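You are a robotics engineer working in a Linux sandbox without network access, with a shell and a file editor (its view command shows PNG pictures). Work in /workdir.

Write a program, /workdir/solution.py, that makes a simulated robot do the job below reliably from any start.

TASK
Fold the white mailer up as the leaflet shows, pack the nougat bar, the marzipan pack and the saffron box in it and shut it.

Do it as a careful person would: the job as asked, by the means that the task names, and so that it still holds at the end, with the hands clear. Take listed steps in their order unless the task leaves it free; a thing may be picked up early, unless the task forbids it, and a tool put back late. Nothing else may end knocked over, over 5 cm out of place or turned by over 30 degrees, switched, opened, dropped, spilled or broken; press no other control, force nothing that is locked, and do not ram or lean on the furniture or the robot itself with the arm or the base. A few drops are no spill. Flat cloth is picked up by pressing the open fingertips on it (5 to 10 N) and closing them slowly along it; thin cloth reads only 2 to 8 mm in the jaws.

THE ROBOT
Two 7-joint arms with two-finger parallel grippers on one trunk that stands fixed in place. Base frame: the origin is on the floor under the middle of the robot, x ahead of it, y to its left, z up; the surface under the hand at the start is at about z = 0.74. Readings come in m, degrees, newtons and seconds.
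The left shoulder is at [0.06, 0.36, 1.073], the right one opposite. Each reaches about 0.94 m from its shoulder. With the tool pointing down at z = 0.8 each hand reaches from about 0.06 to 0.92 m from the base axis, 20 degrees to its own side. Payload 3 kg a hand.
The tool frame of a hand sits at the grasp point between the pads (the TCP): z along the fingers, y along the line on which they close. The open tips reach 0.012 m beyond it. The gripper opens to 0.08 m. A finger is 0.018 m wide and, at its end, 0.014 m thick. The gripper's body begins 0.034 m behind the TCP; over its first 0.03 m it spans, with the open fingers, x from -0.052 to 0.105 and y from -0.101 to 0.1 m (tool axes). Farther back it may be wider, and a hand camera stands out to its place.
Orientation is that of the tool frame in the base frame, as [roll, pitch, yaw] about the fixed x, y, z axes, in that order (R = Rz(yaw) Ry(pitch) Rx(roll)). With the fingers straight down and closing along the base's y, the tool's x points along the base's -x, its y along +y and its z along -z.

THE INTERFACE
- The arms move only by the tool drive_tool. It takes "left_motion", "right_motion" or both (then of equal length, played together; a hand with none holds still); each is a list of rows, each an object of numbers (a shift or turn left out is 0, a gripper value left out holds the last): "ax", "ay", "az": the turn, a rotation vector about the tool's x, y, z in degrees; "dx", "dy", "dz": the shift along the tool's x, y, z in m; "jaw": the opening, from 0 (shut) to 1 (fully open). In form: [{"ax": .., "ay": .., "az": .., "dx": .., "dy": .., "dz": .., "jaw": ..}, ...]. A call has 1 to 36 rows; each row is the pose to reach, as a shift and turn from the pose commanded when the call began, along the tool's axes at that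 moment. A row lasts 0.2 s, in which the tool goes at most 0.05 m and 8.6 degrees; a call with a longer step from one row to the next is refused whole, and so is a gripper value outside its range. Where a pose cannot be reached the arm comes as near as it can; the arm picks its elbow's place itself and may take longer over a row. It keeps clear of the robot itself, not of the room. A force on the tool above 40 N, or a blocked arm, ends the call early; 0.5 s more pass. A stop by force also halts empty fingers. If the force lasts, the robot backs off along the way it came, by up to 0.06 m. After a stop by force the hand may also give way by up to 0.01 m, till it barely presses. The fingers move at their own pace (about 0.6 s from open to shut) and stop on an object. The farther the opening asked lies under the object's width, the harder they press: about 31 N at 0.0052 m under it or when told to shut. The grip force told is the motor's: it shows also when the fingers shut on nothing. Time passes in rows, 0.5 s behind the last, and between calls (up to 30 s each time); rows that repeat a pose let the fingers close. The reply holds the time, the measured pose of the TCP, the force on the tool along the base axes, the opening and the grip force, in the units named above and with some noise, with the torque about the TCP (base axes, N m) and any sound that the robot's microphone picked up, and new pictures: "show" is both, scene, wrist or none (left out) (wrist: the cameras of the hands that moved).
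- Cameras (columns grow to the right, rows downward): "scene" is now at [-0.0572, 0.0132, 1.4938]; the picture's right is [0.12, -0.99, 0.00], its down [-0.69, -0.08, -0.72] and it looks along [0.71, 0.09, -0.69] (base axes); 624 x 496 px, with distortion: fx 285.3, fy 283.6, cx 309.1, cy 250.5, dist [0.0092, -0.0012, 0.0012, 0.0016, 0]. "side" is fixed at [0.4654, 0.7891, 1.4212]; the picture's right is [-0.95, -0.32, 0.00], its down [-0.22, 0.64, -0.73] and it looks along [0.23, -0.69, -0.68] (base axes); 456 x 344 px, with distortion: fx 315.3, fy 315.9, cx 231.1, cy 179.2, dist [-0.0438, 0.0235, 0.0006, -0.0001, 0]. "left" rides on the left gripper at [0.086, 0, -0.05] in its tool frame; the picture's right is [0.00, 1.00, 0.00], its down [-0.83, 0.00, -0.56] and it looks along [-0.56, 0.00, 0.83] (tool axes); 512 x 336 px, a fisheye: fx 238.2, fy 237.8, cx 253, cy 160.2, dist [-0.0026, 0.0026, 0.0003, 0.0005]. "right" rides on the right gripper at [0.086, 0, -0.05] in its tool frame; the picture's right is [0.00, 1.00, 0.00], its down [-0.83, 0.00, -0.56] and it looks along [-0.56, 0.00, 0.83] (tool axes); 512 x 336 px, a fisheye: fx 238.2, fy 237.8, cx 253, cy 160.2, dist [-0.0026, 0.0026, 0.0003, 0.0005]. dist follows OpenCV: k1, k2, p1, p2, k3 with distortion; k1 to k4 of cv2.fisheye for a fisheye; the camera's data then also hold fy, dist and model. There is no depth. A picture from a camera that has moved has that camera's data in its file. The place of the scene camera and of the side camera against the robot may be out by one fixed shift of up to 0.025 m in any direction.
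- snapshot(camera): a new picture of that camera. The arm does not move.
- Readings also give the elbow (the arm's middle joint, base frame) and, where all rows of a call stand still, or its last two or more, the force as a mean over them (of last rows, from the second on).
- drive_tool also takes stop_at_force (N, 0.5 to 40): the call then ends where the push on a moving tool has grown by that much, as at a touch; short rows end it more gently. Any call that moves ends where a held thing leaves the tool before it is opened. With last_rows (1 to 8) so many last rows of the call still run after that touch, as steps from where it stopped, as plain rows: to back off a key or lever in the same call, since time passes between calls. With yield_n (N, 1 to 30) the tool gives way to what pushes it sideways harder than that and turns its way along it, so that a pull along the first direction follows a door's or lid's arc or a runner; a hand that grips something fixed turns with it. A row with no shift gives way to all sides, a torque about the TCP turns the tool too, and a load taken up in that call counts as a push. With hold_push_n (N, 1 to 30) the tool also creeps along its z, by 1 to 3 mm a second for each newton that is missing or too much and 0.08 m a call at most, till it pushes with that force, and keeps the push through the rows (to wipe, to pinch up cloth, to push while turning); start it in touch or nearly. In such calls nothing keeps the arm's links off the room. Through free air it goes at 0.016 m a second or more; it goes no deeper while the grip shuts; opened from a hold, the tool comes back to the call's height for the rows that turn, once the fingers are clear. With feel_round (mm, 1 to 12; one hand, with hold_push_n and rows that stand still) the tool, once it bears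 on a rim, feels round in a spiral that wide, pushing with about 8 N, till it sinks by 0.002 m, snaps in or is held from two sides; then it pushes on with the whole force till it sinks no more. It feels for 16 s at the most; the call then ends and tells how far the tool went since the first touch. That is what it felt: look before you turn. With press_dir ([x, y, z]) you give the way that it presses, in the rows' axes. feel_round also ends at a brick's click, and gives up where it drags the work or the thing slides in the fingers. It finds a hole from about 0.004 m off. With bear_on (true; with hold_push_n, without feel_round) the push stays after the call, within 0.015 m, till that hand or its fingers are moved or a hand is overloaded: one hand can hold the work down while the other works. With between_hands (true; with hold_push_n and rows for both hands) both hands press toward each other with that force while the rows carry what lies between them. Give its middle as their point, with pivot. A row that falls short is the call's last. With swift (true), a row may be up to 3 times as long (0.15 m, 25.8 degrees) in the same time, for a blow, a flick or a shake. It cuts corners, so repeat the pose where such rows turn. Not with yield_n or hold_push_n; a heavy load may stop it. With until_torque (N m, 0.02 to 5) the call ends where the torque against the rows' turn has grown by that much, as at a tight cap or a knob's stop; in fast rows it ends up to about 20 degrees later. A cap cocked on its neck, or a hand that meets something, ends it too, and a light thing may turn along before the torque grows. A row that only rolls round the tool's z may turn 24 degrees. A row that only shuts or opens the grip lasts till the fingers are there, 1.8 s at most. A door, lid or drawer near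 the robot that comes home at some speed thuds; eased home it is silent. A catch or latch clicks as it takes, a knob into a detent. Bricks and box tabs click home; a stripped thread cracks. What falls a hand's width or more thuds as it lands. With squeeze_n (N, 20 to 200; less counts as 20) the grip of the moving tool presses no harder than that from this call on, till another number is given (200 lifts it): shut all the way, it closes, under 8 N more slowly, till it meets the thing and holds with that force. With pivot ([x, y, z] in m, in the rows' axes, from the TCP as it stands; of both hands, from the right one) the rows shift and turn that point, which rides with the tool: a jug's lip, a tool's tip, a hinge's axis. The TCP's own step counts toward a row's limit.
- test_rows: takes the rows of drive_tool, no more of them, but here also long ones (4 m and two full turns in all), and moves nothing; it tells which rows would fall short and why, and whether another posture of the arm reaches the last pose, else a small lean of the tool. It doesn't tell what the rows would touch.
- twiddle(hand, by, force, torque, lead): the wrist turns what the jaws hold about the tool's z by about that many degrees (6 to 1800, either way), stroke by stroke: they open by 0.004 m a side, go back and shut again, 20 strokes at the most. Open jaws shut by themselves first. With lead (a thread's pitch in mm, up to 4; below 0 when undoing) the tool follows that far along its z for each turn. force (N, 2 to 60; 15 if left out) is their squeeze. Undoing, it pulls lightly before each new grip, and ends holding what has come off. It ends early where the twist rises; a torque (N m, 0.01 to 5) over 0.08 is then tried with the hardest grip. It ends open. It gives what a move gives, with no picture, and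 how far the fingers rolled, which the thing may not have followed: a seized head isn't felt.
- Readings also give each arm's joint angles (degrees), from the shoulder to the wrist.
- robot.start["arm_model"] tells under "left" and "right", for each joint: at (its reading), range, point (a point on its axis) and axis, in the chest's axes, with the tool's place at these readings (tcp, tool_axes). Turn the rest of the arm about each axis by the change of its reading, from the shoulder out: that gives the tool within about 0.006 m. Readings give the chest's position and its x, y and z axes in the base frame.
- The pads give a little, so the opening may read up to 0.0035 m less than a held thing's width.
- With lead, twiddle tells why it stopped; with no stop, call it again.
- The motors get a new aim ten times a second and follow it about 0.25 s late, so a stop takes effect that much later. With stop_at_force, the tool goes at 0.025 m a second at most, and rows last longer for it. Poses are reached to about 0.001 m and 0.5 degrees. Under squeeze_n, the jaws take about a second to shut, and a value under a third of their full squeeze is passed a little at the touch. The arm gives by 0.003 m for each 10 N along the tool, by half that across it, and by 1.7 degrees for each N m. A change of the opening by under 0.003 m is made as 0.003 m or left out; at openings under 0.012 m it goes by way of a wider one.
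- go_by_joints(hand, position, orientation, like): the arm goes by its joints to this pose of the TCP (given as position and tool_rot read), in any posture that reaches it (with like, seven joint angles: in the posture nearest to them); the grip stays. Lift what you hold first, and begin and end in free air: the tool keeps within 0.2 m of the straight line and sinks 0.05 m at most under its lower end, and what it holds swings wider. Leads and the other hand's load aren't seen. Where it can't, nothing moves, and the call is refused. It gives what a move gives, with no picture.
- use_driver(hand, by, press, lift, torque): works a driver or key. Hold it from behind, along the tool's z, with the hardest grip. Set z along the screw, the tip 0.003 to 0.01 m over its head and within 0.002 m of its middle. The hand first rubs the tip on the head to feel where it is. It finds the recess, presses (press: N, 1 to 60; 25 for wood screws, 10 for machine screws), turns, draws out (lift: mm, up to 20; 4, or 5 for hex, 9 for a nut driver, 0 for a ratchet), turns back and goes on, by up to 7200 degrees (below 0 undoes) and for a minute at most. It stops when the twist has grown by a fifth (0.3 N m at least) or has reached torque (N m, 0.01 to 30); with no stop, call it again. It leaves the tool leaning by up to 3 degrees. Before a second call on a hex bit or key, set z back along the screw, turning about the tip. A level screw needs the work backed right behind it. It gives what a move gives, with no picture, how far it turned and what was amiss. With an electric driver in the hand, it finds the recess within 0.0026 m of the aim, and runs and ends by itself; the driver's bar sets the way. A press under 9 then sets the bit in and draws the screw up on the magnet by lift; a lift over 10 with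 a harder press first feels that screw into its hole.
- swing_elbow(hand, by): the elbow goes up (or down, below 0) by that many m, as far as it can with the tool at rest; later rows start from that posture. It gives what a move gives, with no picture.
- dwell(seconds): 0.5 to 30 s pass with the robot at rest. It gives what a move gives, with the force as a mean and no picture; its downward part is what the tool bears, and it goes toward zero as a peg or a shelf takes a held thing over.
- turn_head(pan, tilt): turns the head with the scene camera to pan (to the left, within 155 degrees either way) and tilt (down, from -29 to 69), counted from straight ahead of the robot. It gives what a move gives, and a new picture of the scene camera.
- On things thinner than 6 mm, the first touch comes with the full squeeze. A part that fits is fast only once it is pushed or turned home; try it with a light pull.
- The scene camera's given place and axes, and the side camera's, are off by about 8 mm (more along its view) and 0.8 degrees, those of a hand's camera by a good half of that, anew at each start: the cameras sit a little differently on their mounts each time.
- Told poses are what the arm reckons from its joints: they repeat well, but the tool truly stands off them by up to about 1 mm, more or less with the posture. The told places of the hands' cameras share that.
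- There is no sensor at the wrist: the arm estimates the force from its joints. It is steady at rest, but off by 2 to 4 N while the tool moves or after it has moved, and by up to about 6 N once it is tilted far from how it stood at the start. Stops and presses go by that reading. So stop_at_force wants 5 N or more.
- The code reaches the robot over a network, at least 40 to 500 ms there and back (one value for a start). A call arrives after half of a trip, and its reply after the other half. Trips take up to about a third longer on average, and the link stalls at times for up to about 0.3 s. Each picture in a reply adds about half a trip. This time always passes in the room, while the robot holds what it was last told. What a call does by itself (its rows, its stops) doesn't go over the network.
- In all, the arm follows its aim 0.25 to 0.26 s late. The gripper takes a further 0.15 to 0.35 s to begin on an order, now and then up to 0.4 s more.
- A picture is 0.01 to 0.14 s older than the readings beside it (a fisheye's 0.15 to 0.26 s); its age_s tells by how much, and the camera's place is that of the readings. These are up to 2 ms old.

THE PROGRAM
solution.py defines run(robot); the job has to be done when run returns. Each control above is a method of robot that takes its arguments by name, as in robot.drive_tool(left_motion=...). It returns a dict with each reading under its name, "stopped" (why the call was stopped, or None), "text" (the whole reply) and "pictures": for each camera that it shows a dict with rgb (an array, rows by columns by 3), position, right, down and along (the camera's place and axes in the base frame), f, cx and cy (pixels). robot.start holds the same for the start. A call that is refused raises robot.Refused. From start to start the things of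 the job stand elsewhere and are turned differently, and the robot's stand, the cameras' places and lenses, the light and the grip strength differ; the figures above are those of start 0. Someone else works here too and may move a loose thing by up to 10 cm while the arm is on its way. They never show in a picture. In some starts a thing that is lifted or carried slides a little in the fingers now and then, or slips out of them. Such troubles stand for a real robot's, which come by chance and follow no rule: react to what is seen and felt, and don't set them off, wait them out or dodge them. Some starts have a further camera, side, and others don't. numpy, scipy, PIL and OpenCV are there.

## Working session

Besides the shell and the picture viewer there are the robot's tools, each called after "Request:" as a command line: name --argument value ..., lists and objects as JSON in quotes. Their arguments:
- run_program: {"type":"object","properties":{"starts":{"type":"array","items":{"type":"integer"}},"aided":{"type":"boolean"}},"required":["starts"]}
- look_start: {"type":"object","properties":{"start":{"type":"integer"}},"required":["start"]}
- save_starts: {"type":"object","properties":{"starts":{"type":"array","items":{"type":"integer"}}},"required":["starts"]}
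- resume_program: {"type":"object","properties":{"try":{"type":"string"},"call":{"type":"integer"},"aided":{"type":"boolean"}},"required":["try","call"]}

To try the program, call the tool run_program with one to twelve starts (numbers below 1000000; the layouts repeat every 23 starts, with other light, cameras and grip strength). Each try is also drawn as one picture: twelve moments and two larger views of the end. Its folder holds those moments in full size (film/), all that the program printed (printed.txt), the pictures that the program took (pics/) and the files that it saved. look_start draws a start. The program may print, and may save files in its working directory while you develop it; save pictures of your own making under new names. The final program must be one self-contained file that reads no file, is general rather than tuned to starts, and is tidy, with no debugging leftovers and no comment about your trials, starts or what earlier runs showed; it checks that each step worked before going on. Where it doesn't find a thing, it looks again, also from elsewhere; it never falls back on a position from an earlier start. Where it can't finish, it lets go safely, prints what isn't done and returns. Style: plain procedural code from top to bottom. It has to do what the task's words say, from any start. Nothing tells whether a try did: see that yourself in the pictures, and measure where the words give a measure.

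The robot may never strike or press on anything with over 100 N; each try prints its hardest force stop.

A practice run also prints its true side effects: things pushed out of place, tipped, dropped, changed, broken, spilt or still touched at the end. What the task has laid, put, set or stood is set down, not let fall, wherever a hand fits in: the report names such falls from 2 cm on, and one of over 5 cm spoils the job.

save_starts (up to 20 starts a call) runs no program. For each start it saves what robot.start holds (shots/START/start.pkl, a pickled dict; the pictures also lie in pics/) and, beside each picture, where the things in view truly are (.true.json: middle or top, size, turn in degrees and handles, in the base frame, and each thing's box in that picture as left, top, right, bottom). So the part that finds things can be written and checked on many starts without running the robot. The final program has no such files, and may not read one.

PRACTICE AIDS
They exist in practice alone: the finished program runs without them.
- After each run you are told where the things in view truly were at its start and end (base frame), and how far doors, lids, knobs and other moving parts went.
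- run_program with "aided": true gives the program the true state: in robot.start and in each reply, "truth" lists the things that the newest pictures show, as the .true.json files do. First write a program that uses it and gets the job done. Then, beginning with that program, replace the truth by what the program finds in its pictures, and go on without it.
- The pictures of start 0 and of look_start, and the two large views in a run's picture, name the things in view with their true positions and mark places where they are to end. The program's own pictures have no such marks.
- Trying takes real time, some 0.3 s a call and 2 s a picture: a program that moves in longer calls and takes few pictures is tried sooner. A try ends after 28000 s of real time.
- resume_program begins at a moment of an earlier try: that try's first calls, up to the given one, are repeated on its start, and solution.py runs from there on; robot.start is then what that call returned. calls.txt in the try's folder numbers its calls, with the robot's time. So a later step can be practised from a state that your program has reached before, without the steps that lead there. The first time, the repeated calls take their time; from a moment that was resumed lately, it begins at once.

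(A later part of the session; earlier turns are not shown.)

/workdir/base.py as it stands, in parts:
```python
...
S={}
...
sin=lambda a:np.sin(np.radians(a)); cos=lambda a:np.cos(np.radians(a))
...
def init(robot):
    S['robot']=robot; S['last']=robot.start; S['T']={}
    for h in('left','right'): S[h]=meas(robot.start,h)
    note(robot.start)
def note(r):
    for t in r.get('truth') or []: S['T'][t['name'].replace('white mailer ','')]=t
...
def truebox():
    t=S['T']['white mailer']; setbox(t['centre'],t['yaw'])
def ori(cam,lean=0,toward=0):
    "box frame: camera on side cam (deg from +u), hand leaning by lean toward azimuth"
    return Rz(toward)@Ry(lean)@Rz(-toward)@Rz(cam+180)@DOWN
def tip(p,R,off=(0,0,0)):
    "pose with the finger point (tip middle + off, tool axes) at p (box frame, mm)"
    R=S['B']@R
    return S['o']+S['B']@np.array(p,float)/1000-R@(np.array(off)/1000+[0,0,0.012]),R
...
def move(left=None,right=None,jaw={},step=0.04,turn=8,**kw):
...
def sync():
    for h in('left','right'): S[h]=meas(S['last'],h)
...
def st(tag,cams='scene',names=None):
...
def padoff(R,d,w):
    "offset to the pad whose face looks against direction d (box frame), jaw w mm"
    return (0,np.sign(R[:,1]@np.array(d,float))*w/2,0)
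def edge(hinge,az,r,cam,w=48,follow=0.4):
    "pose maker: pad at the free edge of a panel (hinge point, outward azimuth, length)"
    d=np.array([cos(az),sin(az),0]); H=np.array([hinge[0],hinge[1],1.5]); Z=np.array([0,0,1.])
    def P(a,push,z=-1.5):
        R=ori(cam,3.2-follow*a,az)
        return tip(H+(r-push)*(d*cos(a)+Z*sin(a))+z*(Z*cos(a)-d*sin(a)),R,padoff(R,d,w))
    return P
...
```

Request:
resume_program --try "014_start2" --call 6 --aided true

```text
start 2: the program ran to its end; ended at 41 s after 31 calls; force stops 0; side effects: none; picture: runs/026_start2/film.png
truly, at the start (base frame, m): white mailer middle [0.589, 0.194, 0.741], turned -89.0 degrees; nougat bar middle [0.673, -0.262, 0.754], turned -85.0 degrees; white mailer inside top [0.593, 0.194, 0.743], turned -89.0 degrees; marzipan pack middle [0.588, -0.269, 0.755], turned -85.0 degrees; saffron box middle [0.503, -0.277, 0.754], turned -85.0 degrees; goods tray middle [0.588, -0.269, 0.746], turned -85.0 degrees; white mailer front wall middle [0.5, 0.192, 0.741], turned to 0.0 degrees (shut 90.0, open 0.0); white mailer right outer wall middle [0.592, 0.062, 0.741], turned to -0.0 degrees (shut 90.0, open 0.0); white mailer right front ear middle [0.503, 0.072, 0.741], turned to -0.0 degrees (shut 90.0, open 0.0); white mailer back wall middle [0.68, 0.196, 0.741], turned to -0.0 degrees (shut 90.0, open 0.0); white mailer right wall top middle [0.593, 0.026, 0.741], turned to 0.0 degrees (shut 90.0, open 0.0); white mailer right back ear middle [0.681, 0.076, 0.741], turned to 0.0 degrees (shut 90.0, open 0.0); white mailer left outer wall middle [0.587, 0.326, 0.741], turned to -0.0 degrees (shut 90.0, open 0.0); white mailer left front ear middle [0.498, 0.313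, 0.741], turned to -0.0 degrees (shut 90.0, open 0.0); white mailer right inner wall middle [0.594, -0.011, 0.741], turned to 0.0 degrees (shut 90.0, open 0.0); white mailer left back ear middle [0.676, 0.316, 0.741], turned to 0.0 degrees (shut 90.0, open 0.0)
truly, at the end (base frame, m): white mailer middle [0.458, 0.195, 0.742], turned -89.0 degrees; nougat bar middle [0.673, -0.262, 0.754], turned -85.0 degrees; white mailer inside top [0.462, 0.195, 0.743], turned -89.0 degrees; marzipan pack middle [0.588, -0.269, 0.755], turned -85.0 degrees; saffron box middle [0.503, -0.277, 0.754], turned -85.0 degrees; white mailer left wall top middle [0.455, 0.363, 0.742], turned to -0.9 degrees (shut 90.0, open 0.0); white mailer right inner wall middle [0.463, -0.01, 0.743], turned to 2.8 degrees (shut 90.0, open 0.0); white mailer left inner wall middle [0.454, 0.4, 0.743], turned to 3.5 degrees (shut 90.0, open 0.0); white mailer right wall top middle [0.462, 0.026, 0.742], turned to -0.7 degrees (shut 90.0, open 0.0); white mailer left outer wall middle [0.455, 0.327, 0.742], turned to 0.1 degrees (shut 90.0, open 0.0); white mailer right outer wall middle [0.461, 0.063, 0.742], turned to 0.1 degrees (shut 90.0, open 0.0); white mailer left front ear middle [0.367, 0.313, 0.742], turned to 0.0 degrees (shut 90.0, open 0.0); white mailer right front ear middle [0.373, 0.073, 0.742], turned to 1.3 degrees (shut 90.0, open 0.0); white mailer left back ear middle [0.544, 0.317, 0.742], turned to 0.8 degrees (shut 90.0, open 0.0); white mailer right back ear middle [0.55, 0.077, 0.742], turned to 0.6 degrees (shut 90.0, open 0.0); white mailer left lid wing middle [0.634, 0.31, 0.742], turned to 0.2 degrees (shut 90.0, open 0.0)
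truly, parts that move: white mailer front wall turns from 90 (shut) to 0 (open) degrees: 0 at the start, 0 to 9.2 on the way, 0.5 at the end; white mailer right outer wall turns from 90 (shut) to 0 (open) degrees: -0 at the start, -0 to 0.4 on the way, 0.1 at the end; white mailer right front ear turns from 90 (shut) to 0 (open) degrees: -0 at the start, -0 to 1.3 on the way, 1.3 at the end; white mailer back wall turns from 90 (shut) to 0 (open) degrees: -0 at the start, -0 to 8.1 on the way, -0 at the end; white mailer right wall top turns from 90 (shut) to 0 (open) degrees: 0 at the start, -0.7 to 13.7 on the way, -0.7 at the end; white mailer right back ear turns from 90 (shut) to 0 (open) degrees: 0 at the start, 0 to 0.6 on the way, 0.6 at the end; white mailer left outer wall turns from 90 (shut) to 0 (open) degrees: -0 at the start, -0 to 0.1 on the way, 0.1 at the end; white mailer left front ear turns from 90 (shut) to 0 (open) degrees: -0 at the start, -0 to -0 on the way, 0 at the end
push l[ 34 271   2] F[1 8 0] r[ 34 -98   1] F[ 2 -5  5] box[-1  2  2] y-89 t0 | BW=-0 L=-0
a12 l[ 34 269  12] F[-1  6 -2] r[ 35 -98  12] F[ 1 -6  0] box[-1  0  5] y-89 t3 | BW=3 FW=2 L=4
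   off left 0.0087
   off right 0.0083
a36 l[ 33 264  33] F[ 0 16  2] r[ 34 -93  32] F[  2 -16   3] box[-2  1 10] y-89 t8 | BW=8 FW=9 L=9 TF=12
rest l[ 34 246  72] F[-1  0 -2] r[ 34 -72  75] F[1 0 0] box[0 4 2] y-88 t0 | BW=-0 L=0
push l[-214    0    2] F[-11  -2   5] r[211   1   2] F[7 1 5] box[-3  5  2] y-88 t0 | 
a12 l[-211    0   12] F[-11   0   1] r[211   0  10] F[11 -1  1] box[-1  5  1] y-88 t0 | LIW=5 LWT=5 RIW=4 RWT=4
a36 l[-202    1   32] F[-13  -1   4] r[203   1  31] F[14  1  5] box[-1  5  1] y-88 t0 | LIW=19 LWT=13 RIW=18 RWT=14
rest l[-187    0   74] F[-1  1 -1] r[187   0  73] F[1 0 0] box[-3  4  2] y-89 t0 | LIW=4 RIW=3
```

```bash
cd /workdir
cat > t.py <<'E'
def scoop(h,E,w,push,top):
    move(**{h:[E(0,-10,60),E(0,-10,7)]},jaw={h:w/80})
    move(**{h:[E(0,-10,-2.8),E(0,push,-2.8)]},step=0.004); st('push',h)
    for A in (np.arange(2,13,2),np.arange(15,31,3),np.arange(33,top+1,3)):
        move(**{h:[E(a,push+a/30) for a in A]}); st('a%d'%A[-1],h)
    move(**{h:[E(top,-12),E(top-15,-12,40)]}); st('rest',h)
def run(robot):
    init(robot); note(robot.snapshot(camera='right')); truebox()
    move(left=tip([-200,75,100],ori(-90)),right=tip([200,75,100],ori(-90))); sync()
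    H=ori(-90,20,-90)
    move(left=tip([-100,260,100],ori(180)),right=tip([0,-10,60],H),jaw={'right':0.6})
    move(right=tip([0,-10,12],H)); move(right=tip([0,-10,-1],H),step=0.004)
    scoop('left',edge((0,233),90,61,180,44,1.0),44,5,42)
    move(left=tip([-150,200,130],ori(180))); move(left=tip([-240,0,100],ori(-90)),right=tip([0,-10,50],H))
    H=ori(0,15,0); move(right=tip([60,0,50],H)); move(right=tip([60,0,12],H)); move(right=tip([60,0,-1],H),step=0.004)
    scoop('left',edge((-172,0),180,64,-90,47,0.6),47,5,66)
E
cat base.py t.py > solution.py
```

```text
(no output)
```

Request:
resume_program --try "014_start2" --call 6 --aided true

```text
start 2: the program ran to its end; ended at 52 s after 32 calls; force stops 0; side effects: parcel is still touched; picture: runs/027_start2/film.png
truly, at the start (base frame, m): white mailer middle [0.589, 0.194, 0.741], turned -89.0 degrees; nougat bar middle [0.673, -0.262, 0.754], turned -85.0 degrees; white mailer inside top [0.593, 0.194, 0.743], turned -89.0 degrees; marzipan pack middle [0.588, -0.269, 0.755], turned -85.0 degrees; saffron box middle [0.503, -0.277, 0.754], turned -85.0 degrees; goods tray middle [0.588, -0.269, 0.746], turned -85.0 degrees; white mailer front wall middle [0.5, 0.192, 0.741], turned to 0.0 degrees (shut 90.0, open 0.0); white mailer right outer wall middle [0.592, 0.062, 0.741], turned to -0.0 degrees (shut 90.0, open 0.0); white mailer right front ear middle [0.503, 0.072, 0.741], turned to -0.0 degrees (shut 90.0, open 0.0); white mailer back wall middle [0.68, 0.196, 0.741], turned to -0.0 degrees (shut 90.0, open 0.0); white mailer right wall top middle [0.593, 0.026, 0.741], turned to 0.0 degrees (shut 90.0, open 0.0); white mailer right back ear middle [0.681,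 0.076, 0.741], turned to 0.0 degrees (shut 90.0, open 0.0); white mailer left outer wall middle [0.587, 0.326, 0.741], turned to -0.0 degrees (shut 90.0, open 0.0); white mailer left front ear middle [0.498, 0.313, 0.741], turned to -0.0 degrees (shut 90.0, open 0.0); white mailer right inner wall middle [0.594, -0.011, 0.741], turned to 0.0 degrees (shut 90.0, open 0.0); white mailer left back ear middle [0.676, 0.316, 0.741], turned to 0.0 degrees (shut 90.0, open 0.0)
truly, at the end (base frame, m): white mailer middle [0.453, 0.19, 0.741], turned -89.0 degrees; nougat bar middle [0.673, -0.262, 0.754], turned -85.0 degrees; white mailer inside top [0.457, 0.19, 0.743], turned -89.0 degrees; marzipan pack middle [0.588, -0.269, 0.755], turned -85.0 degrees; saffron box middle [0.503, -0.277, 0.754], turned -85.0 degrees; white mailer right outer wall middle [0.456, 0.058, 0.742], turned to 0.0 degrees (shut 90.0, open 0.0); white mailer left inner wall middle [0.449, 0.391, 0.757], turned to 26.8 degrees (shut 90.0, open 0.0); white mailer left wall top middle [0.449, 0.359, 0.742], turned to 0.5 degrees (shut 90.0, open 0.0); white mailer left outer wall middle [0.45, 0.322, 0.742], turned to 0.0 degrees (shut 90.0, open 0.0); white mailer right back ear middle [0.544, 0.072, 0.742], turned to 0.0 degrees (shut 90.0, open 0.0); white mailer back wall middle [0.543, 0.192, 0.742], turned to 0.0 degrees (shut 90.0, open 0.0); white mailer right wall top middle [0.457, 0.021, 0.742], turned to -0.0 degrees (shut 90.0, open 0.0); white mailer right front ear middle [0.367, 0.068, 0.742], turned to 0.0 degrees (shut 90.0, open 0.0); white mailer front wall middle [0.363, 0.188, 0.742], turned to 0.0 degrees (shut 90.0, open 0.0); white mailer left back ear middle [0.539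, 0.312, 0.742], turned to 0.0 degrees (shut 90.0, open 0.0); white mailer left front ear middle [0.362, 0.308, 0.742], turned to 0.0 degrees (shut 90.0, open 0.0)
truly, parts that move: white mailer front wall turns from 90 (shut) to 0 (open) degrees: 0 at the start, 0 to 0 on the way, 0 at the end; white mailer right outer wall turns from 90 (shut) to 0 (open) degrees: -0 at the start, -0 to -0 on the way, 0 at the end; white mailer right front ear turns from 90 (shut) to 0 (open) degrees: -0 at the start, -0 to -0 on the way, 0 at the end; white mailer back wall turns from 90 (shut) to 0 (open) degrees: -0 at the start, -0 to -0 on the way, 0 at the end; white mailer right wall top turns from 90 (shut) to 0 (open) degrees: 0 at the start, 0 to 0 on the way, -0 at the end; white mailer right back ear turns from 90 (shut) to 0 (open) degrees: 0 at the start, 0 to 0 on the way, 0 at the end; white mailer left outer wall turns from 90 (shut) to 0 (open) degrees: -0 at the start, -0 to -0 on the way, 0 at the end; white mailer left front ear turns from 90 (shut) to 0 (open) degrees: -0 at the start, -0 to -0 on the way, 0 at the end
   off right 0.0069
push l[ -1 270   2] F[ 1  7 -1] r[ -1 -10   6] F[ 3 -3 16] box[-1 -1  1] y-89 t0 | BW=0 L=-0
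a12 l[  0 267   9] F[ 0  1 -1] r[ -1 -10   6] F[ 3 -4 16] box[-1 -2  1] y-89 t0 | BW=0 L=-0
a30 l[  0 262  20] F[-1  1  3] r[ -1 -10   6] F[ 3 -3 15] box[-1 -2  1] y-89 t0 | BW=0 L=-0
a42 l[  0 258  25] F[1 4 3] r[ -1 -10   6] F[ 3 -3 15] box[-1 -2  1] y-89 t0 | BW=-0 L=-0
rest l[ -1 261  62] F[-1  1 -1] r[ -1 -10   6] F[ 4 -3 17] box[-1 -2  1] y-89 t0 | BW=0 L=-0
push l[-212    1    2] F[-13   1   3] r[61  1  5] F[ 7 -3 15] box[ 0 -1  1] y-89 t0 | BW=0
a12 l[-209    1   10] F[-12   1  -1] r[61  2  5] F[ 7 -3 15] box[ 2 -1  1] y-89 t0 | BW=0 LIW=5 LWT=5
a30 l[-204    1   24] F[-13   1   1] r[61  2  5] F[ 6 -3 15] box[ 3 -1  1] y-89 t0 | BW=0 LIW=13 LWT=12
a66 l[-180    1   43] F[-12   0  12] r[61  2  5] F[ 6 -2 15] box[ 3 -1  1] y-89 t0 | BW=0 LIW=60
rest l[-167    0   75] F[-2  0 -2] r[61  2  5] F[ 6 -2 14] box[ 2 -1  1] y-89 t0 | BW=0 LIW=27
```

```bash
cd /workdir
sed -i 's/R=ori(cam,3.2-follow\*a,az)/R=ori(cam,3.2-follow*max(0,a-10),az)/' base.py
cat > t.py <<'E'
def scoop(h,E,w,push,top):
    move(**{h:[E(0,-10,60),E(0,-10,7)]},jaw={h:w/80})
    move(**{h:[E(0,-10,-2.8),E(0,push,-2.8)]},step=0.004); st('push',h)
    for A in (np.arange(2,13,2),np.arange(15,31,3),np.arange(33,top+1,3)):
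        move(**{h:[E(a,push+a/30) for a in A]}); st('a%d'%A[-1],h)
    move(**{h:[E(top,-12),E(top-15,-12,40)]}); st('rest',h)
def run(robot):
    init(robot); note(robot.snapshot(camera='right')); truebox()
    move(left=tip([-200,75,100],ori(-90)),right=tip([200,75,100],ori(-90))); sync()
    H=ori(-90,20,-90)
    move(left=tip([-100,260,100],ori(180)),right=tip([0,-10,60],H),jaw={'right':0.6})
    move(right=tip([0,-10,12],H)); move(right=tip([0,-10,-3],H),step=0.004)
    scoop('left',edge((0,233),90,61,180,44,0.7),44,9,54)
    if S['T']['tuck flap']['now']<5: return
    U=50; R=ori(180,15,90); off=padoff(R,[0,1,0],60); H=ori(0,10,0)
    move(left=tip([U,310,60],R,off),right=tip([0,-10,50],ori(-90,20,-90)),jaw={'left':0.75,'right':0.85})
    move(right=[tip([195,0,60],H),tip([195,0,10],H)]); move(right=tip([195,0,-3],H),left=tip([U,310,6],R,off),step=0.006)
    rho=lambda f:np.interp(f,[0,15,30,60,90,130],[230,229,225,214,200,182])
    P=lambda f:tip([U,56.5+rho(f)*cos(f),rho(f)*sin(f)],ori(180,15-f/4,90),off)
    move(left=[P(f) for f in np.arange(1.5,46,3)],step=0.012); st('45','left')
    if S['T']['back wall']['now']<10: return
    for f0,f1 in ((45,90),(90,125)):
        move(left=[P(f) for f in np.linspace(f0,f1,10)[1:]]); st('f%d'%f1,'scene left')
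    move(left=[P(f) for f in np.linspace(125,60,8)[1:]]+[tip([U,200,260],R,off)]); st('free','scene left')
    R=ori(90,25,90); off=(-9,0,0); U=20
    Q=lambda a,r=52:tip([U,56.5+r*cos(a)+1.5*sin(a),1.5+r*sin(a)-1.5*cos(a)],R,off)
    move(left=[tip([U,230,250],R,off),tip([U,230,40],R,off)],jaw={'left':0}); st('behind','scene side')
    move(left=Q(40),step=0.015); st('a40','scene side')
    move(left=[Q(a) for a in range(45,91,5)]); st('a90','scene side')
    move(left=[Q(a) for a in range(95,136,5)]); st('a135','scene side')
    move(left=[Q(a) for a in range(137,152,2)]); st('a151','scene side')
E
cat base.py t.py > solution.py
```

```text
(no output)
```

Request:
resume_program --try "014_start2" --call 6 --aided true

```text
start 2: the program crashed; ended at 21 s after 7 calls; force stops 1, the hardest at 40 N; side effects: parcel is still touched; picture: runs/028_start2/film.png
truly, at the start (base frame, m): white mailer middle [0.589, 0.194, 0.741], turned -89.0 degrees; nougat bar middle [0.673, -0.262, 0.754], turned -85.0 degrees; white mailer inside top [0.593, 0.194, 0.743], turned -89.0 degrees; marzipan pack middle [0.588, -0.269, 0.755], turned -85.0 degrees; saffron box middle [0.503, -0.277, 0.754], turned -85.0 degrees; goods tray middle [0.588, -0.269, 0.746], turned -85.0 degrees; white mailer front wall middle [0.5, 0.192, 0.741], turned to 0.0 degrees (shut 90.0, open 0.0); white mailer right outer wall middle [0.592, 0.062, 0.741], turned to -0.0 degrees (shut 90.0, open 0.0); white mailer right front ear middle [0.503, 0.072, 0.741], turned to -0.0 degrees (shut 90.0, open 0.0); white mailer back wall middle [0.68, 0.196, 0.741], turned to -0.0 degrees (shut 90.0, open 0.0); white mailer right wall top middle [0.593, 0.026, 0.741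], turned to 0.0 degrees (shut 90.0, open 0.0); white mailer right back ear middle [0.681, 0.076, 0.741], turned to 0.0 degrees (shut 90.0, open 0.0); white mailer left outer wall middle [0.587, 0.326, 0.741], turned to -0.0 degrees (shut 90.0, open 0.0); white mailer left front ear middle [0.498, 0.313, 0.741], turned to -0.0 degrees (shut 90.0, open 0.0); white mailer right inner wall middle [0.594, -0.011, 0.741], turned to 0.0 degrees (shut 90.0, open 0.0); white mailer left back ear middle [0.676, 0.316, 0.741], turned to 0.0 degrees (shut 90.0, open 0.0)
truly, at the end (base frame, m): white mailer middle [0.449, 0.193, 0.742], turned -89.0 degrees; nougat bar middle [0.673, -0.262, 0.754], turned -85.0 degrees; white mailer inside top [0.453, 0.193, 0.743], turned -89.0 degrees; marzipan pack middle [0.588, -0.269, 0.755], turned -85.0 degrees; white mailer tuck flap middle [0.713, 0.198, 0.741], turned to 0.0 degrees (shut 90.0, open 0.0); white mailer front wall middle [0.36, 0.191, 0.742], turned to 0.0 degrees (shut 90.0, open 0.0); white mailer lid middle [0.628, 0.196, 0.741], turned to -0.0 degrees (shut 90.0, open 0.0); white mailer back wall middle [0.54, 0.195, 0.742], turned to -0.0 degrees (shut 90.0, open 0.0); white mailer left outer wall middle [0.447, 0.325, 0.742], turned to 0.0 degrees (shut 90.0, open 0.0); white mailer right outer wall middle [0.452, 0.061, 0.742], turned to 0.0 degrees (shut 90.0, open 0.0); white mailer left front ear middle [0.359, 0.311, 0.742], turned to 0.0 degrees (shut 90.0, open 0.0); white mailer right front ear middle [0.363, 0.071, 0.742], turned to 0.0 degrees (shut 90.0, open 0.0); white mailer right lid wing middle [0.63, 0.084, 0.742], turned to 0.0 degrees (shut 90.0, open 0.0); white mailer left lid wing middle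 [0.626, 0.308, 0.742], turned to 0.0 degrees (shut 90.0, open 0.0); white mailer left back ear middle [0.536, 0.315, 0.742], turned to 0.0 degrees (shut 90.0, open 0.0); white mailer right back ear middle [0.54, 0.075, 0.742], turned to 0.0 degrees (shut 90.0, open 0.0)
truly, parts that move: white mailer front wall turns from 90 (shut) to 0 (open) degrees: 0 at the start, 0 to 0 on the way, 0 at the end; white mailer right outer wall turns from 90 (shut) to 0 (open) degrees: -0 at the start, -0 to -0 on the way, 0 at the end; white mailer right front ear turns from 90 (shut) to 0 (open) degrees: -0 at the start, -0 to -0 on the way, 0 at the end; white mailer back wall turns from 90 (shut) to 0 (open) degrees: -0 at the start, -0 to -0 on the way, -0 at the end; white mailer right wall top turns from 90 (shut) to 0 (open) degrees: 0 at the start, 0 to 0 on the way, -0 at the end; white mailer right back ear turns from 90 (shut) to 0 (open) degrees: 0 at the start, 0 to 0 on the way, 0 at the end; white mailer left outer wall turns from 90 (shut) to 0 (open) degrees: -0 at the start, -0 to -0 on the way, 0 at the end; white mailer left front ear turns from 90 (shut) to 0 (open) degrees: -0 at the start, -0 to -0 on the way, 0 at the end
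   off right 0.0089
   ! ['stops so far: 1, the hardest at 40 N'] stopped in row 8 (right hand): the force on the tool passed its limit 
Traceback (most recent call last):
  File "solution.py", line 116, in run
    scoop('left',edge((0,233),90,61,180,44,0.7),44,9,54)
    ~~~~~^^^^^^^^^^^^^^^^^^^^^^^^^^^^^^^^^^^^^^^^^^^^^^^
  File "solution.py", line 106, in scoop
    move(**{h:[E(0,-10,-2.8),E(0,push,-2.8)]},step=0.004); st('push',h)
    ~~~~^^^^^^^^^^^^^^^^^^^^^^^^^^^^^^^^^^^^^^^^^^^^^^^^^
  File "solution.py", line 54, in move
    if not r['stopped'] or 'stop_at_force' not in kw: raise RuntimeError('stopped')
                                                      ^^^^^^^^^^^^^^^^^^^^^^^^^^^^^
RuntimeError: stopped
```

```bash
cd /workdir && cat base.py && cat t.py && ls && ls runs | tail -5
```

```text
import numpy as np, cv2, json
from scipy.spatial.transform import Rotation as Rot
S={}
np.set_printoptions(precision=4,suppress=True,linewidth=200)
def Rz(a): return Rot.from_euler('z',a,degrees=True).as_matrix()
def Ry(a): return Rot.from_euler('y',a,degrees=True).as_matrix()
def Rx(a): return Rot.from_euler('x',a,degrees=True).as_matrix()
DOWN=np.diag([-1.,1,-1])
sin=lambda a:np.sin(np.radians(a)); cos=lambda a:np.cos(np.radians(a))
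def meas(r,h): return np.array(r[h+'_position'],float),Rot.from_euler('xyz',r[h+'_tool_rot'],degrees=True).as_matrix()
def init(robot):
    S['robot']=robot; S['last']=robot.start; S['T']={}
    for h in('left','right'): S[h]=meas(robot.start,h)
    note(robot.start)
def note(r):
    for t in r.get('truth') or []: S['T'][t['name'].replace('white mailer ','')]=t
def setbox(c,yaw): S['o']=np.array([c[0],c[1],0.74]); S['B']=Rz(yaw)
def truebox():
    t=S['T']['white mailer']; setbox(t['centre'],t['yaw'])
def ori(cam,lean=0,toward=0):
    "box frame: camera on side cam (deg from +u), hand leaning by lean toward azimuth"
    return Rz(toward)@Ry(lean)@Rz(-toward)@Rz(cam+180)@DOWN
def tip(p,R,off=(0,0,0)):
    "pose with the finger point (tip middle + off, tool axes) at p (box frame, mm)"
    R=S['B']@R
    return S['o']+S['B']@np.array(p,float)/1000-R@(np.array(off)/1000+[0,0,0.012]),R
def where(h):
    p,R=meas(S['last'],h); return S['B'].T@(p+R[:,2]*0.012-S['o'])*1000
def nsteps(a,b,step=0.04,turn=8):
    return int(np.ceil(max(np.linalg.norm(b[0]-a[0])/step,np.degrees(Rot.from_matrix(a[1].T@b[1]).magnitude())/turn,1)))
def lerp(a,b,t):
    return a[0]+(b[0]-a[0])*t, a[1]@Rot.from_rotvec(Rot.from_matrix(a[1].T@b[1]).as_rotvec()*t).as_matrix()
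def row(c,p,jaw=None):
    d=c[1].T@(p[0]-c[0]); a=Rot.from_matrix(c[1].T@p[1]).as_rotvec(degrees=True)
    r=dict(dx=float(d[0]),dy=float(d[1]),dz=float(d[2]),ax=float(a[0]),ay=float(a[1]),az=float(a[2]))
    if jaw is not None: r['jaw']=float(jaw)
    return r
def move(left=None,right=None,jaw={},step=0.04,turn=8,**kw):
    W={h:(p if isinstance(p,list) else [p]) for h,p in(('left',left),('right',right)) if p is not None}
    P={h:[] for h in W}; A={h:S[h] for h in W}
    for k in range(max(len(w) for w in W.values())):
        T={h:W[h][min(k,len(W[h])-1)] for h in W}; T={h:(np.array(p[0],float),p[1]) for h,p in T.items()}
        n=max(nsteps(A[h],T[h],step,turn) for h in T)
        for h in T: P[h]+=[lerp(A[h],T[h],(i+1)/n) for i in range(n)]
        A=T
    n=len(P[list(P)[0]])
    for i0 in range(0,n,36):
        m={h+'_motion':[row(S[h],p,jaw.get(h)) for p in P[h][i0:i0+36]] for h in P}
        r=S['robot'].drive_tool(**m,**kw); S['last']=r; note(r)
        extra=[l for l in r['text'].split('\n') if not l.startswith(('clock','left_','right_','chest','head','left joints','right joints'))]
        if extra: print('   !',[e[:160] for e in extra if e!=r['stopped']] or '',(r['stopped'] or '')[:70])
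        if r['stopped'] or 'out of reach' in r['text']:
            for h in P: S[h]=meas(r,h)
            if not r['stopped'] or 'stop_at_force' not in kw: raise RuntimeError('stopped')
            return r
        for h in P:
            S[h]=P[h][i0:i0+36][-1]
            e=np.linalg.norm(meas(r,h)[0]-S[h][0])
            if e>0.006: print('   off',h,round(e,4))
    return r
def ab(n): return ''.join(w[0] for w in n.split()).upper()
def rep(tag,cam=None):
    r=S['last']; s=tag+' t=%.0f'%r['clock']
    for h in('left','right'): s+=' %s%s F%s w%.0f'%(h[0],np.round(where(h),1),np.round(S['B'].T@r[h+'_ft_force'],0),r[h+'_grip_width']*1000)
    print(s)
    seen={}
    for c in (cam or '').split():
        q=S['robot'].snapshot(camera=c); note(q)
        for t in q.get('truth') or []: seen[t['name'].replace('white mailer ','')]=t
    if seen:
        b=seen.get('white mailer')
        print('     ',b and (np.round(S['B'].T@(np.array(b['centre'])-S['o'])*1000),b['yaw'],b['tilt']),' '.join('%s=%.0f'%(ab(n),t['now']) for n,t in sorted(seen.items()) if 'now' in t))
def sync():
    for h in('left','right'): S[h]=meas(S['last'],h)
def at(h,off=(0,0,0)):
    p,R=meas(S['last'],h); return S['B'].T@(p+R@(np.array(off)/1000+[0,0,0.012])-S['o'])*1000
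def st(tag,cams='scene',names=None):
    r=S['last']; seen={}
    for c in cams.split():
        q=S['robot'].snapshot(camera=c); note(q)
        for t in q.get('truth') or []: seen[t['name'].replace('white mailer ','')]=t
    b=seen.get('white mailer')
    s=tag+' '+' '.join('%s%s F%s'%(h[0],np.round(where(h)).astype(int),np.round(S['B'].T@r[h+'_ft_force']).astype(int)) for h in('left','right'))
    if b: s+=' box%s y%.0f t%.0f'%(np.round(S['B'].T@(np.array(b['centre'])-S['o'])*1000).astype(int),b['yaw'],b['tilt'])
    print(s,'|',' '.join('%s=%.0f'%(ab(n),t['now']) for n,t in sorted(seen.items()) if 'now' in t and (abs(t['now'])>1.5 or ab(n) in('BW','L'))))
def padoff(R,d,w):
    "offset to the pad whose face looks against direction d (box frame), jaw w mm"
    return (0,np.sign(R[:,1]@np.array(d,float))*w/2,0)
def edge(hinge,az,r,cam,w=48,follow=0.4):
    "pose maker: pad at the free edge of a panel (hinge point, outward azimuth, length)"
    d=np.array([cos(az),sin(az),0]); H=np.array([hinge[0],hinge[1],1.5]); Z=np.array([0,0,1.])
    def P(a,push,z=-1.5):
        R=ori(cam,3.2-follow*max(0,a-10),az)
        return tip(H+(r-push)*(d*cos(a)+Z*sin(a))+z*(Z*cos(a)-d*sin(a)),R,padoff(R,d,w))
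    return P
def pair(L,R,top=36,push=3,w=48,show=None):
    move(left=[L(0,-10,60),L(0,-10,7)],right=[R(0,-10,60),R(0,-10,7)],jaw={'left':w/80,'right':w/80})
    move(left=[L(0,-10,-2.8),L(0,push,-2.8)],right=[R(0,-10,-2.8),R(0,push,-2.8)],step=0.004)
    if show: st('push',show)
    for A in (np.arange(2,13,2),np.arange(15,top+1,3)):
        move(left=[L(a,push+a/30) for a in A],right=[R(a,push+a/30) for a in A])
        if show: st('a%d'%A[-1],show)
    move(left=[L(top,-12),L(top,-12,40)],right=[R(top,-12),R(top,-12,40)])
def scoop(h,E,w,push,top):
    move(**{h:[E(0,-10,60),E(0,-10,7)]},jaw={h:w/80})
    move(**{h:[E(0,-10,-2.8),E(0,push,-2.8)]},step=0.004); st('push',h)
    for A in (np.arange(2,13,2),np.arange(15,31,3),np.arange(33,top+1,3)):
        move(**{h:[E(a,push+a/30) for a in A]}); st('a%d'%A[-1],h)
    move(**{h:[E(top,-12),E(top-15,-12,40)]}); st('rest',h)
def run(robot):
    init(robot); note(robot.snapshot(camera='right')); truebox()
    move(left=tip([-200,75,100],ori(-90)),right=tip([200,75,100],ori(-90))); sync()
    H=ori(-90,20,-90)
    move(left=tip([-100,260,100],ori(180)),right=tip([0,-10,60],H),jaw={'right':0.6})
    move(right=tip([0,-10,12],H)); move(right=tip([0,-10,-3],H),step=0.004)
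    scoop('left',edge((0,233),90,61,180,44,0.7),44,9,54)
    if S['T']['tuck flap']['now']<5: return
    U=50; R=ori(180,15,90); off=padoff(R,[0,1,0],60); H=ori(0,10,0)
    move(left=tip([U,310,60],R,off),right=tip([0,-10,50],ori(-90,20,-90)),jaw={'left':0.75,'right':0.85})
    move(right=[tip([195,0,60],H),tip([195,0,10],H)]); move(right=tip([195,0,-3],H),left=tip([U,310,6],R,off),step=0.006)
    rho=lambda f:np.interp(f,[0,15,30,60,90,130],[230,229,225,214,200,182])
    P=lambda f:tip([U,56.5+rho(f)*cos(f),rho(f)*sin(f)],ori(180,15-f/4,90),off)
    move(left=[P(f) for f in np.arange(1.5,46,3)],step=0.012); st('45','left')
    if S['T']['back wall']['now']<10: return
    for f0,f1 in ((45,90),(90,125)):
        move(left=[P(f) for f in np.linspace(f0,f1,10)[1:]]); st('f%d'%f1,'scene left')
    move(left=[P(f) for f in np.linspace(125,60,8)[1:]]+[tip([U,200,260],R,off)]); st('free','scene left')
    R=ori(90,25,90); off=(-9,0,0); U=20
    Q=lambda a,r=52:tip([U,56.5+r*cos(a)+1.5*sin(a),1.5+r*sin(a)-1.5*cos(a)],R,off)
    move(left=[tip([U,230,250],R,off),tip([U,230,40],R,off)],jaw={'left':0}); st('behind','scene side')
    move(left=Q(40),step=0.015); st('a40','scene side')
    move(left=[Q(a) for a in range(45,91,5)]); st('a90','scene side')
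    move(left=[Q(a) for a in range(95,136,5)]); st('a135','scene side')
    move(left=[Q(a) for a in range(137,152,2)]); st('a151','scene side')
base.py
geo.py
m.png
m2.png
m_left.png
m_scene.png
mont.py
pics
rect.py
runs
shots
solution.py
start0
summ.py
t.py
top.py
024_start2
025_start2
026_start2
027_start2
028_start2
```

View /workdir/start0/pics/000_scene.png

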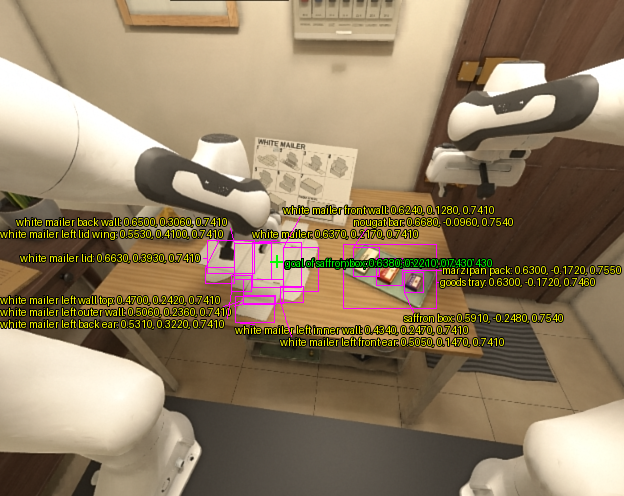

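```bash
cd /workdir && ls runs/004_start0/pics runs/028_start2 runs/028_start2/pics; cat runs/028_start2/printed.txt; cat rect.py top.py geo.py mont.py; python top.py
```

```text
runs/004_start0/pics:
000_left.json
000_left.png
000_right.json
000_right.png
000_scene.json
000_scene.png
000_side.json
000_side.png
002_left.json
002_left.png
003_left.json
003_left.png
005_left.json
005_left.png
006_left.json
006_left.png
011_right.json
011_right.png
015_right.json
015_right.png
018_right.json
018_right.png
022_right.json
022_right.png

runs/028_start2:
calls.txt
film
film.png
pics
printed.txt
solution.py

runs/028_start2/pics:
010_right.json
010_right.png
   off right 0.0089
   ! ['stops so far: 1, the hardest at 40 N'] stopped in row 8 (right hand): the force on the tool passed its limit 
Traceback (most recent call last):
  File "solution.py", line 116, in run
    scoop('left',edge((0,233),90,61,180,44,0.7),44,9,54)
    ~~~~~^^^^^^^^^^^^^^^^^^^^^^^^^^^^^^^^^^^^^^^^^^^^^^^
  File "solution.py", line 106, in scoop
    move(**{h:[E(0,-10,-2.8),E(0,push,-2.8)]},step=0.004); st('push',h)
    ~~~~^^^^^^^^^^^^^^^^^^^^^^^^^^^^^^^^^^^^^^^^^^^^^^^^^
  File "solution.py", line 54, in move
    if not r['stopped'] or 'stop_at_force' not in kw: raise RuntimeError('stopped')
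                                                      ^^^^^^^^^^^^^^^^^^^^^^^^^^^^^
RuntimeError: stopped
import json,cv2,numpy as np
def load(f):
    c=json.load(open(f[:-4]+'.json')); c['rgb']=cv2.imread(f)[:,:,::-1].copy(); return c
def project(c,P):
    P=np.asarray(P,float)-np.array(c['position'])
    x=P@np.array(c['right']);y=P@np.array(c['down']);z=P@np.array(c['along'])
    k=c.get('dist',[0]*5)
    if c.get('model')=='fisheye':
        r=np.hypot(x,y)+1e-12;t=np.arctan2(r,z);td=t*(1+k[0]*t**2+k[1]*t**4+k[2]*t**6+k[3]*t**8)
        a,b=x/r*td,y/r*td
    else:
        x=x/z;y=y/z;r2=x*x+y*y;g=1+k[0]*r2+k[1]*r2**2+k[4]*r2**3
        a=x*g+2*k[2]*x*y+k[3]*(r2+2*x*x);b=y*g+k[2]*(r2+2*y*y)+2*k[3]*x*y
    return np.stack([c['cx']+c['f']*a,c['cy']+c.get('fy',c['f'])*b],-1)
def rectify(c,o,yaw,us,vs,z):
    U,V=np.meshgrid(us,vs);y=np.radians(yaw)
    P=np.stack([o[0]+U*np.cos(y)-V*np.sin(y),o[1]+U*np.sin(y)+V*np.cos(y),U*0+z],-1)
    q=project(c,P).astype(np.float32)
    return cv2.remap(c['rgb'],q[...,0],q[...,1],cv2.INTER_CUBIC)
if __name__=='__main__':
    c=load('runs/003_start0/pics/010_left.png')
    us=np.arange(-0.26,0.26,0.0003);vs=np.arange(0.31,-0.15,-0.0003)
    im=rectify(c,(0.637,0.217),-8.7,us,vs,0.743)[:,:,::-1].copy()
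    for u in np.arange(-0.25,0.26,0.05):
        x=int(round((u+0.26)/0.0003));cv2.line(im,(x,0),(x,2000),(255,0,0),1);cv2.putText(im,'%.2f'%u,(x+2,14),0,0.5,(255,255,255))
    for v in np.arange(-0.1,0.31,0.05):
        x=int(round((0.31-v)/0.0003));cv2.line(im,(0,x),(2000,x),(255,0,0),1);cv2.putText(im,'%.2f'%v,(2,x-2),0,0.5,(255,255,255))
    cv2.imwrite('m.png',im)
from rect import *
ims=[]
for s in range(23):
    c=load(f'shots/{s}/pics/000_scene.png')
    us=np.arange(-0.9,0.7,0.005);vs=np.arange(1.25,0.15,-0.005)
    im=rectify(c,(0,0),-90,us,vs,0.74)[:,:,::-1].copy()
    for y in np.arange(-0.6,0.81,0.2):
        x=int(round((-y+0.9)/0.005));cv2.line(im,(x,0),(x,2000),(255,0,0) if abs(y)>.01 else (0,0,255),1)
    for v in np.arange(0.2,1.21,0.2):
        x=int(round((1.25-v)/0.005));cv2.line(im,(0,x),(2000,x),(255,0,0) if abs(v-.4)>.01 else (0,0,255),1)
    cv2.putText(im,str(s),(4,14),0,0.5,(0,255,255))
    ims.append(im)
ims.append(ims[0]*0)
cv2.imwrite('m.png',np.vstack([np.hstack(ims[i*4:i*4+4]) for i in range(6)]))
import json,glob,numpy as np,collections
A=collections.defaultdict(list); allT=[]
for s in range(23):
    T={}
    for f in glob.glob(f'shots/{s}/pics/*.true.json'):
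        for t in json.load(open(f))['things']: T[t['name']]=t
    c=np.array(T['white mailer']['centre']); y=np.radians(T['white mailer']['yaw'])
    R=np.array([[np.cos(y),-np.sin(y),0],[np.sin(y),np.cos(y),0],[0,0,1]])
    for n,t in T.items():
        if 'pivot' in t:
            A[n].append(np.r_[R.T@(np.array(t['pivot'])-c),R.T@(np.array(t['centre'])-c),R.T@np.array(t['axis']),t['shut_open']])
np.set_printoptions(precision=4,suppress=True,linewidth=200)
for n in sorted(A): print(n[13:].ljust(18),len(A[n]),np.mean(A[n],0))
import sys,cv2,numpy as np
# mont.py out cols scale rot files...
out,cols,sc,rot=sys.argv[1],int(sys.argv[2]),float(sys.argv[3]),int(sys.argv[4])
ims=[]
for f in sys.argv[5:]:
    i=cv2.imread(f)
    if rot and ('left' in f.split('/')[-1] or 'right' in f.split('/')[-1]): i=i[::-1,::-1]
    i=cv2.resize(i,None,fx=sc,fy=sc,interpolation=cv2.INTER_CUBIC if sc>1 else cv2.INTER_AREA)
    cv2.putText(i,f.split('/')[-1][:-4],(4,14),0,0.5,(0,255,255),1)
    ims.append(i)
h=max(i.shape[0] for i in ims); w=max(i.shape[1] for i in ims)
rows=(len(ims)+cols-1)//cols
M=np.zeros((rows*h,cols*w,3),np.uint8)
for k,i in enumerate(ims): M[k//cols*h:k//cols*h+i.shape[0],k%cols*w:k%cols*w+i.shape[1]]=i
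cv2.imwrite(out,M)
```

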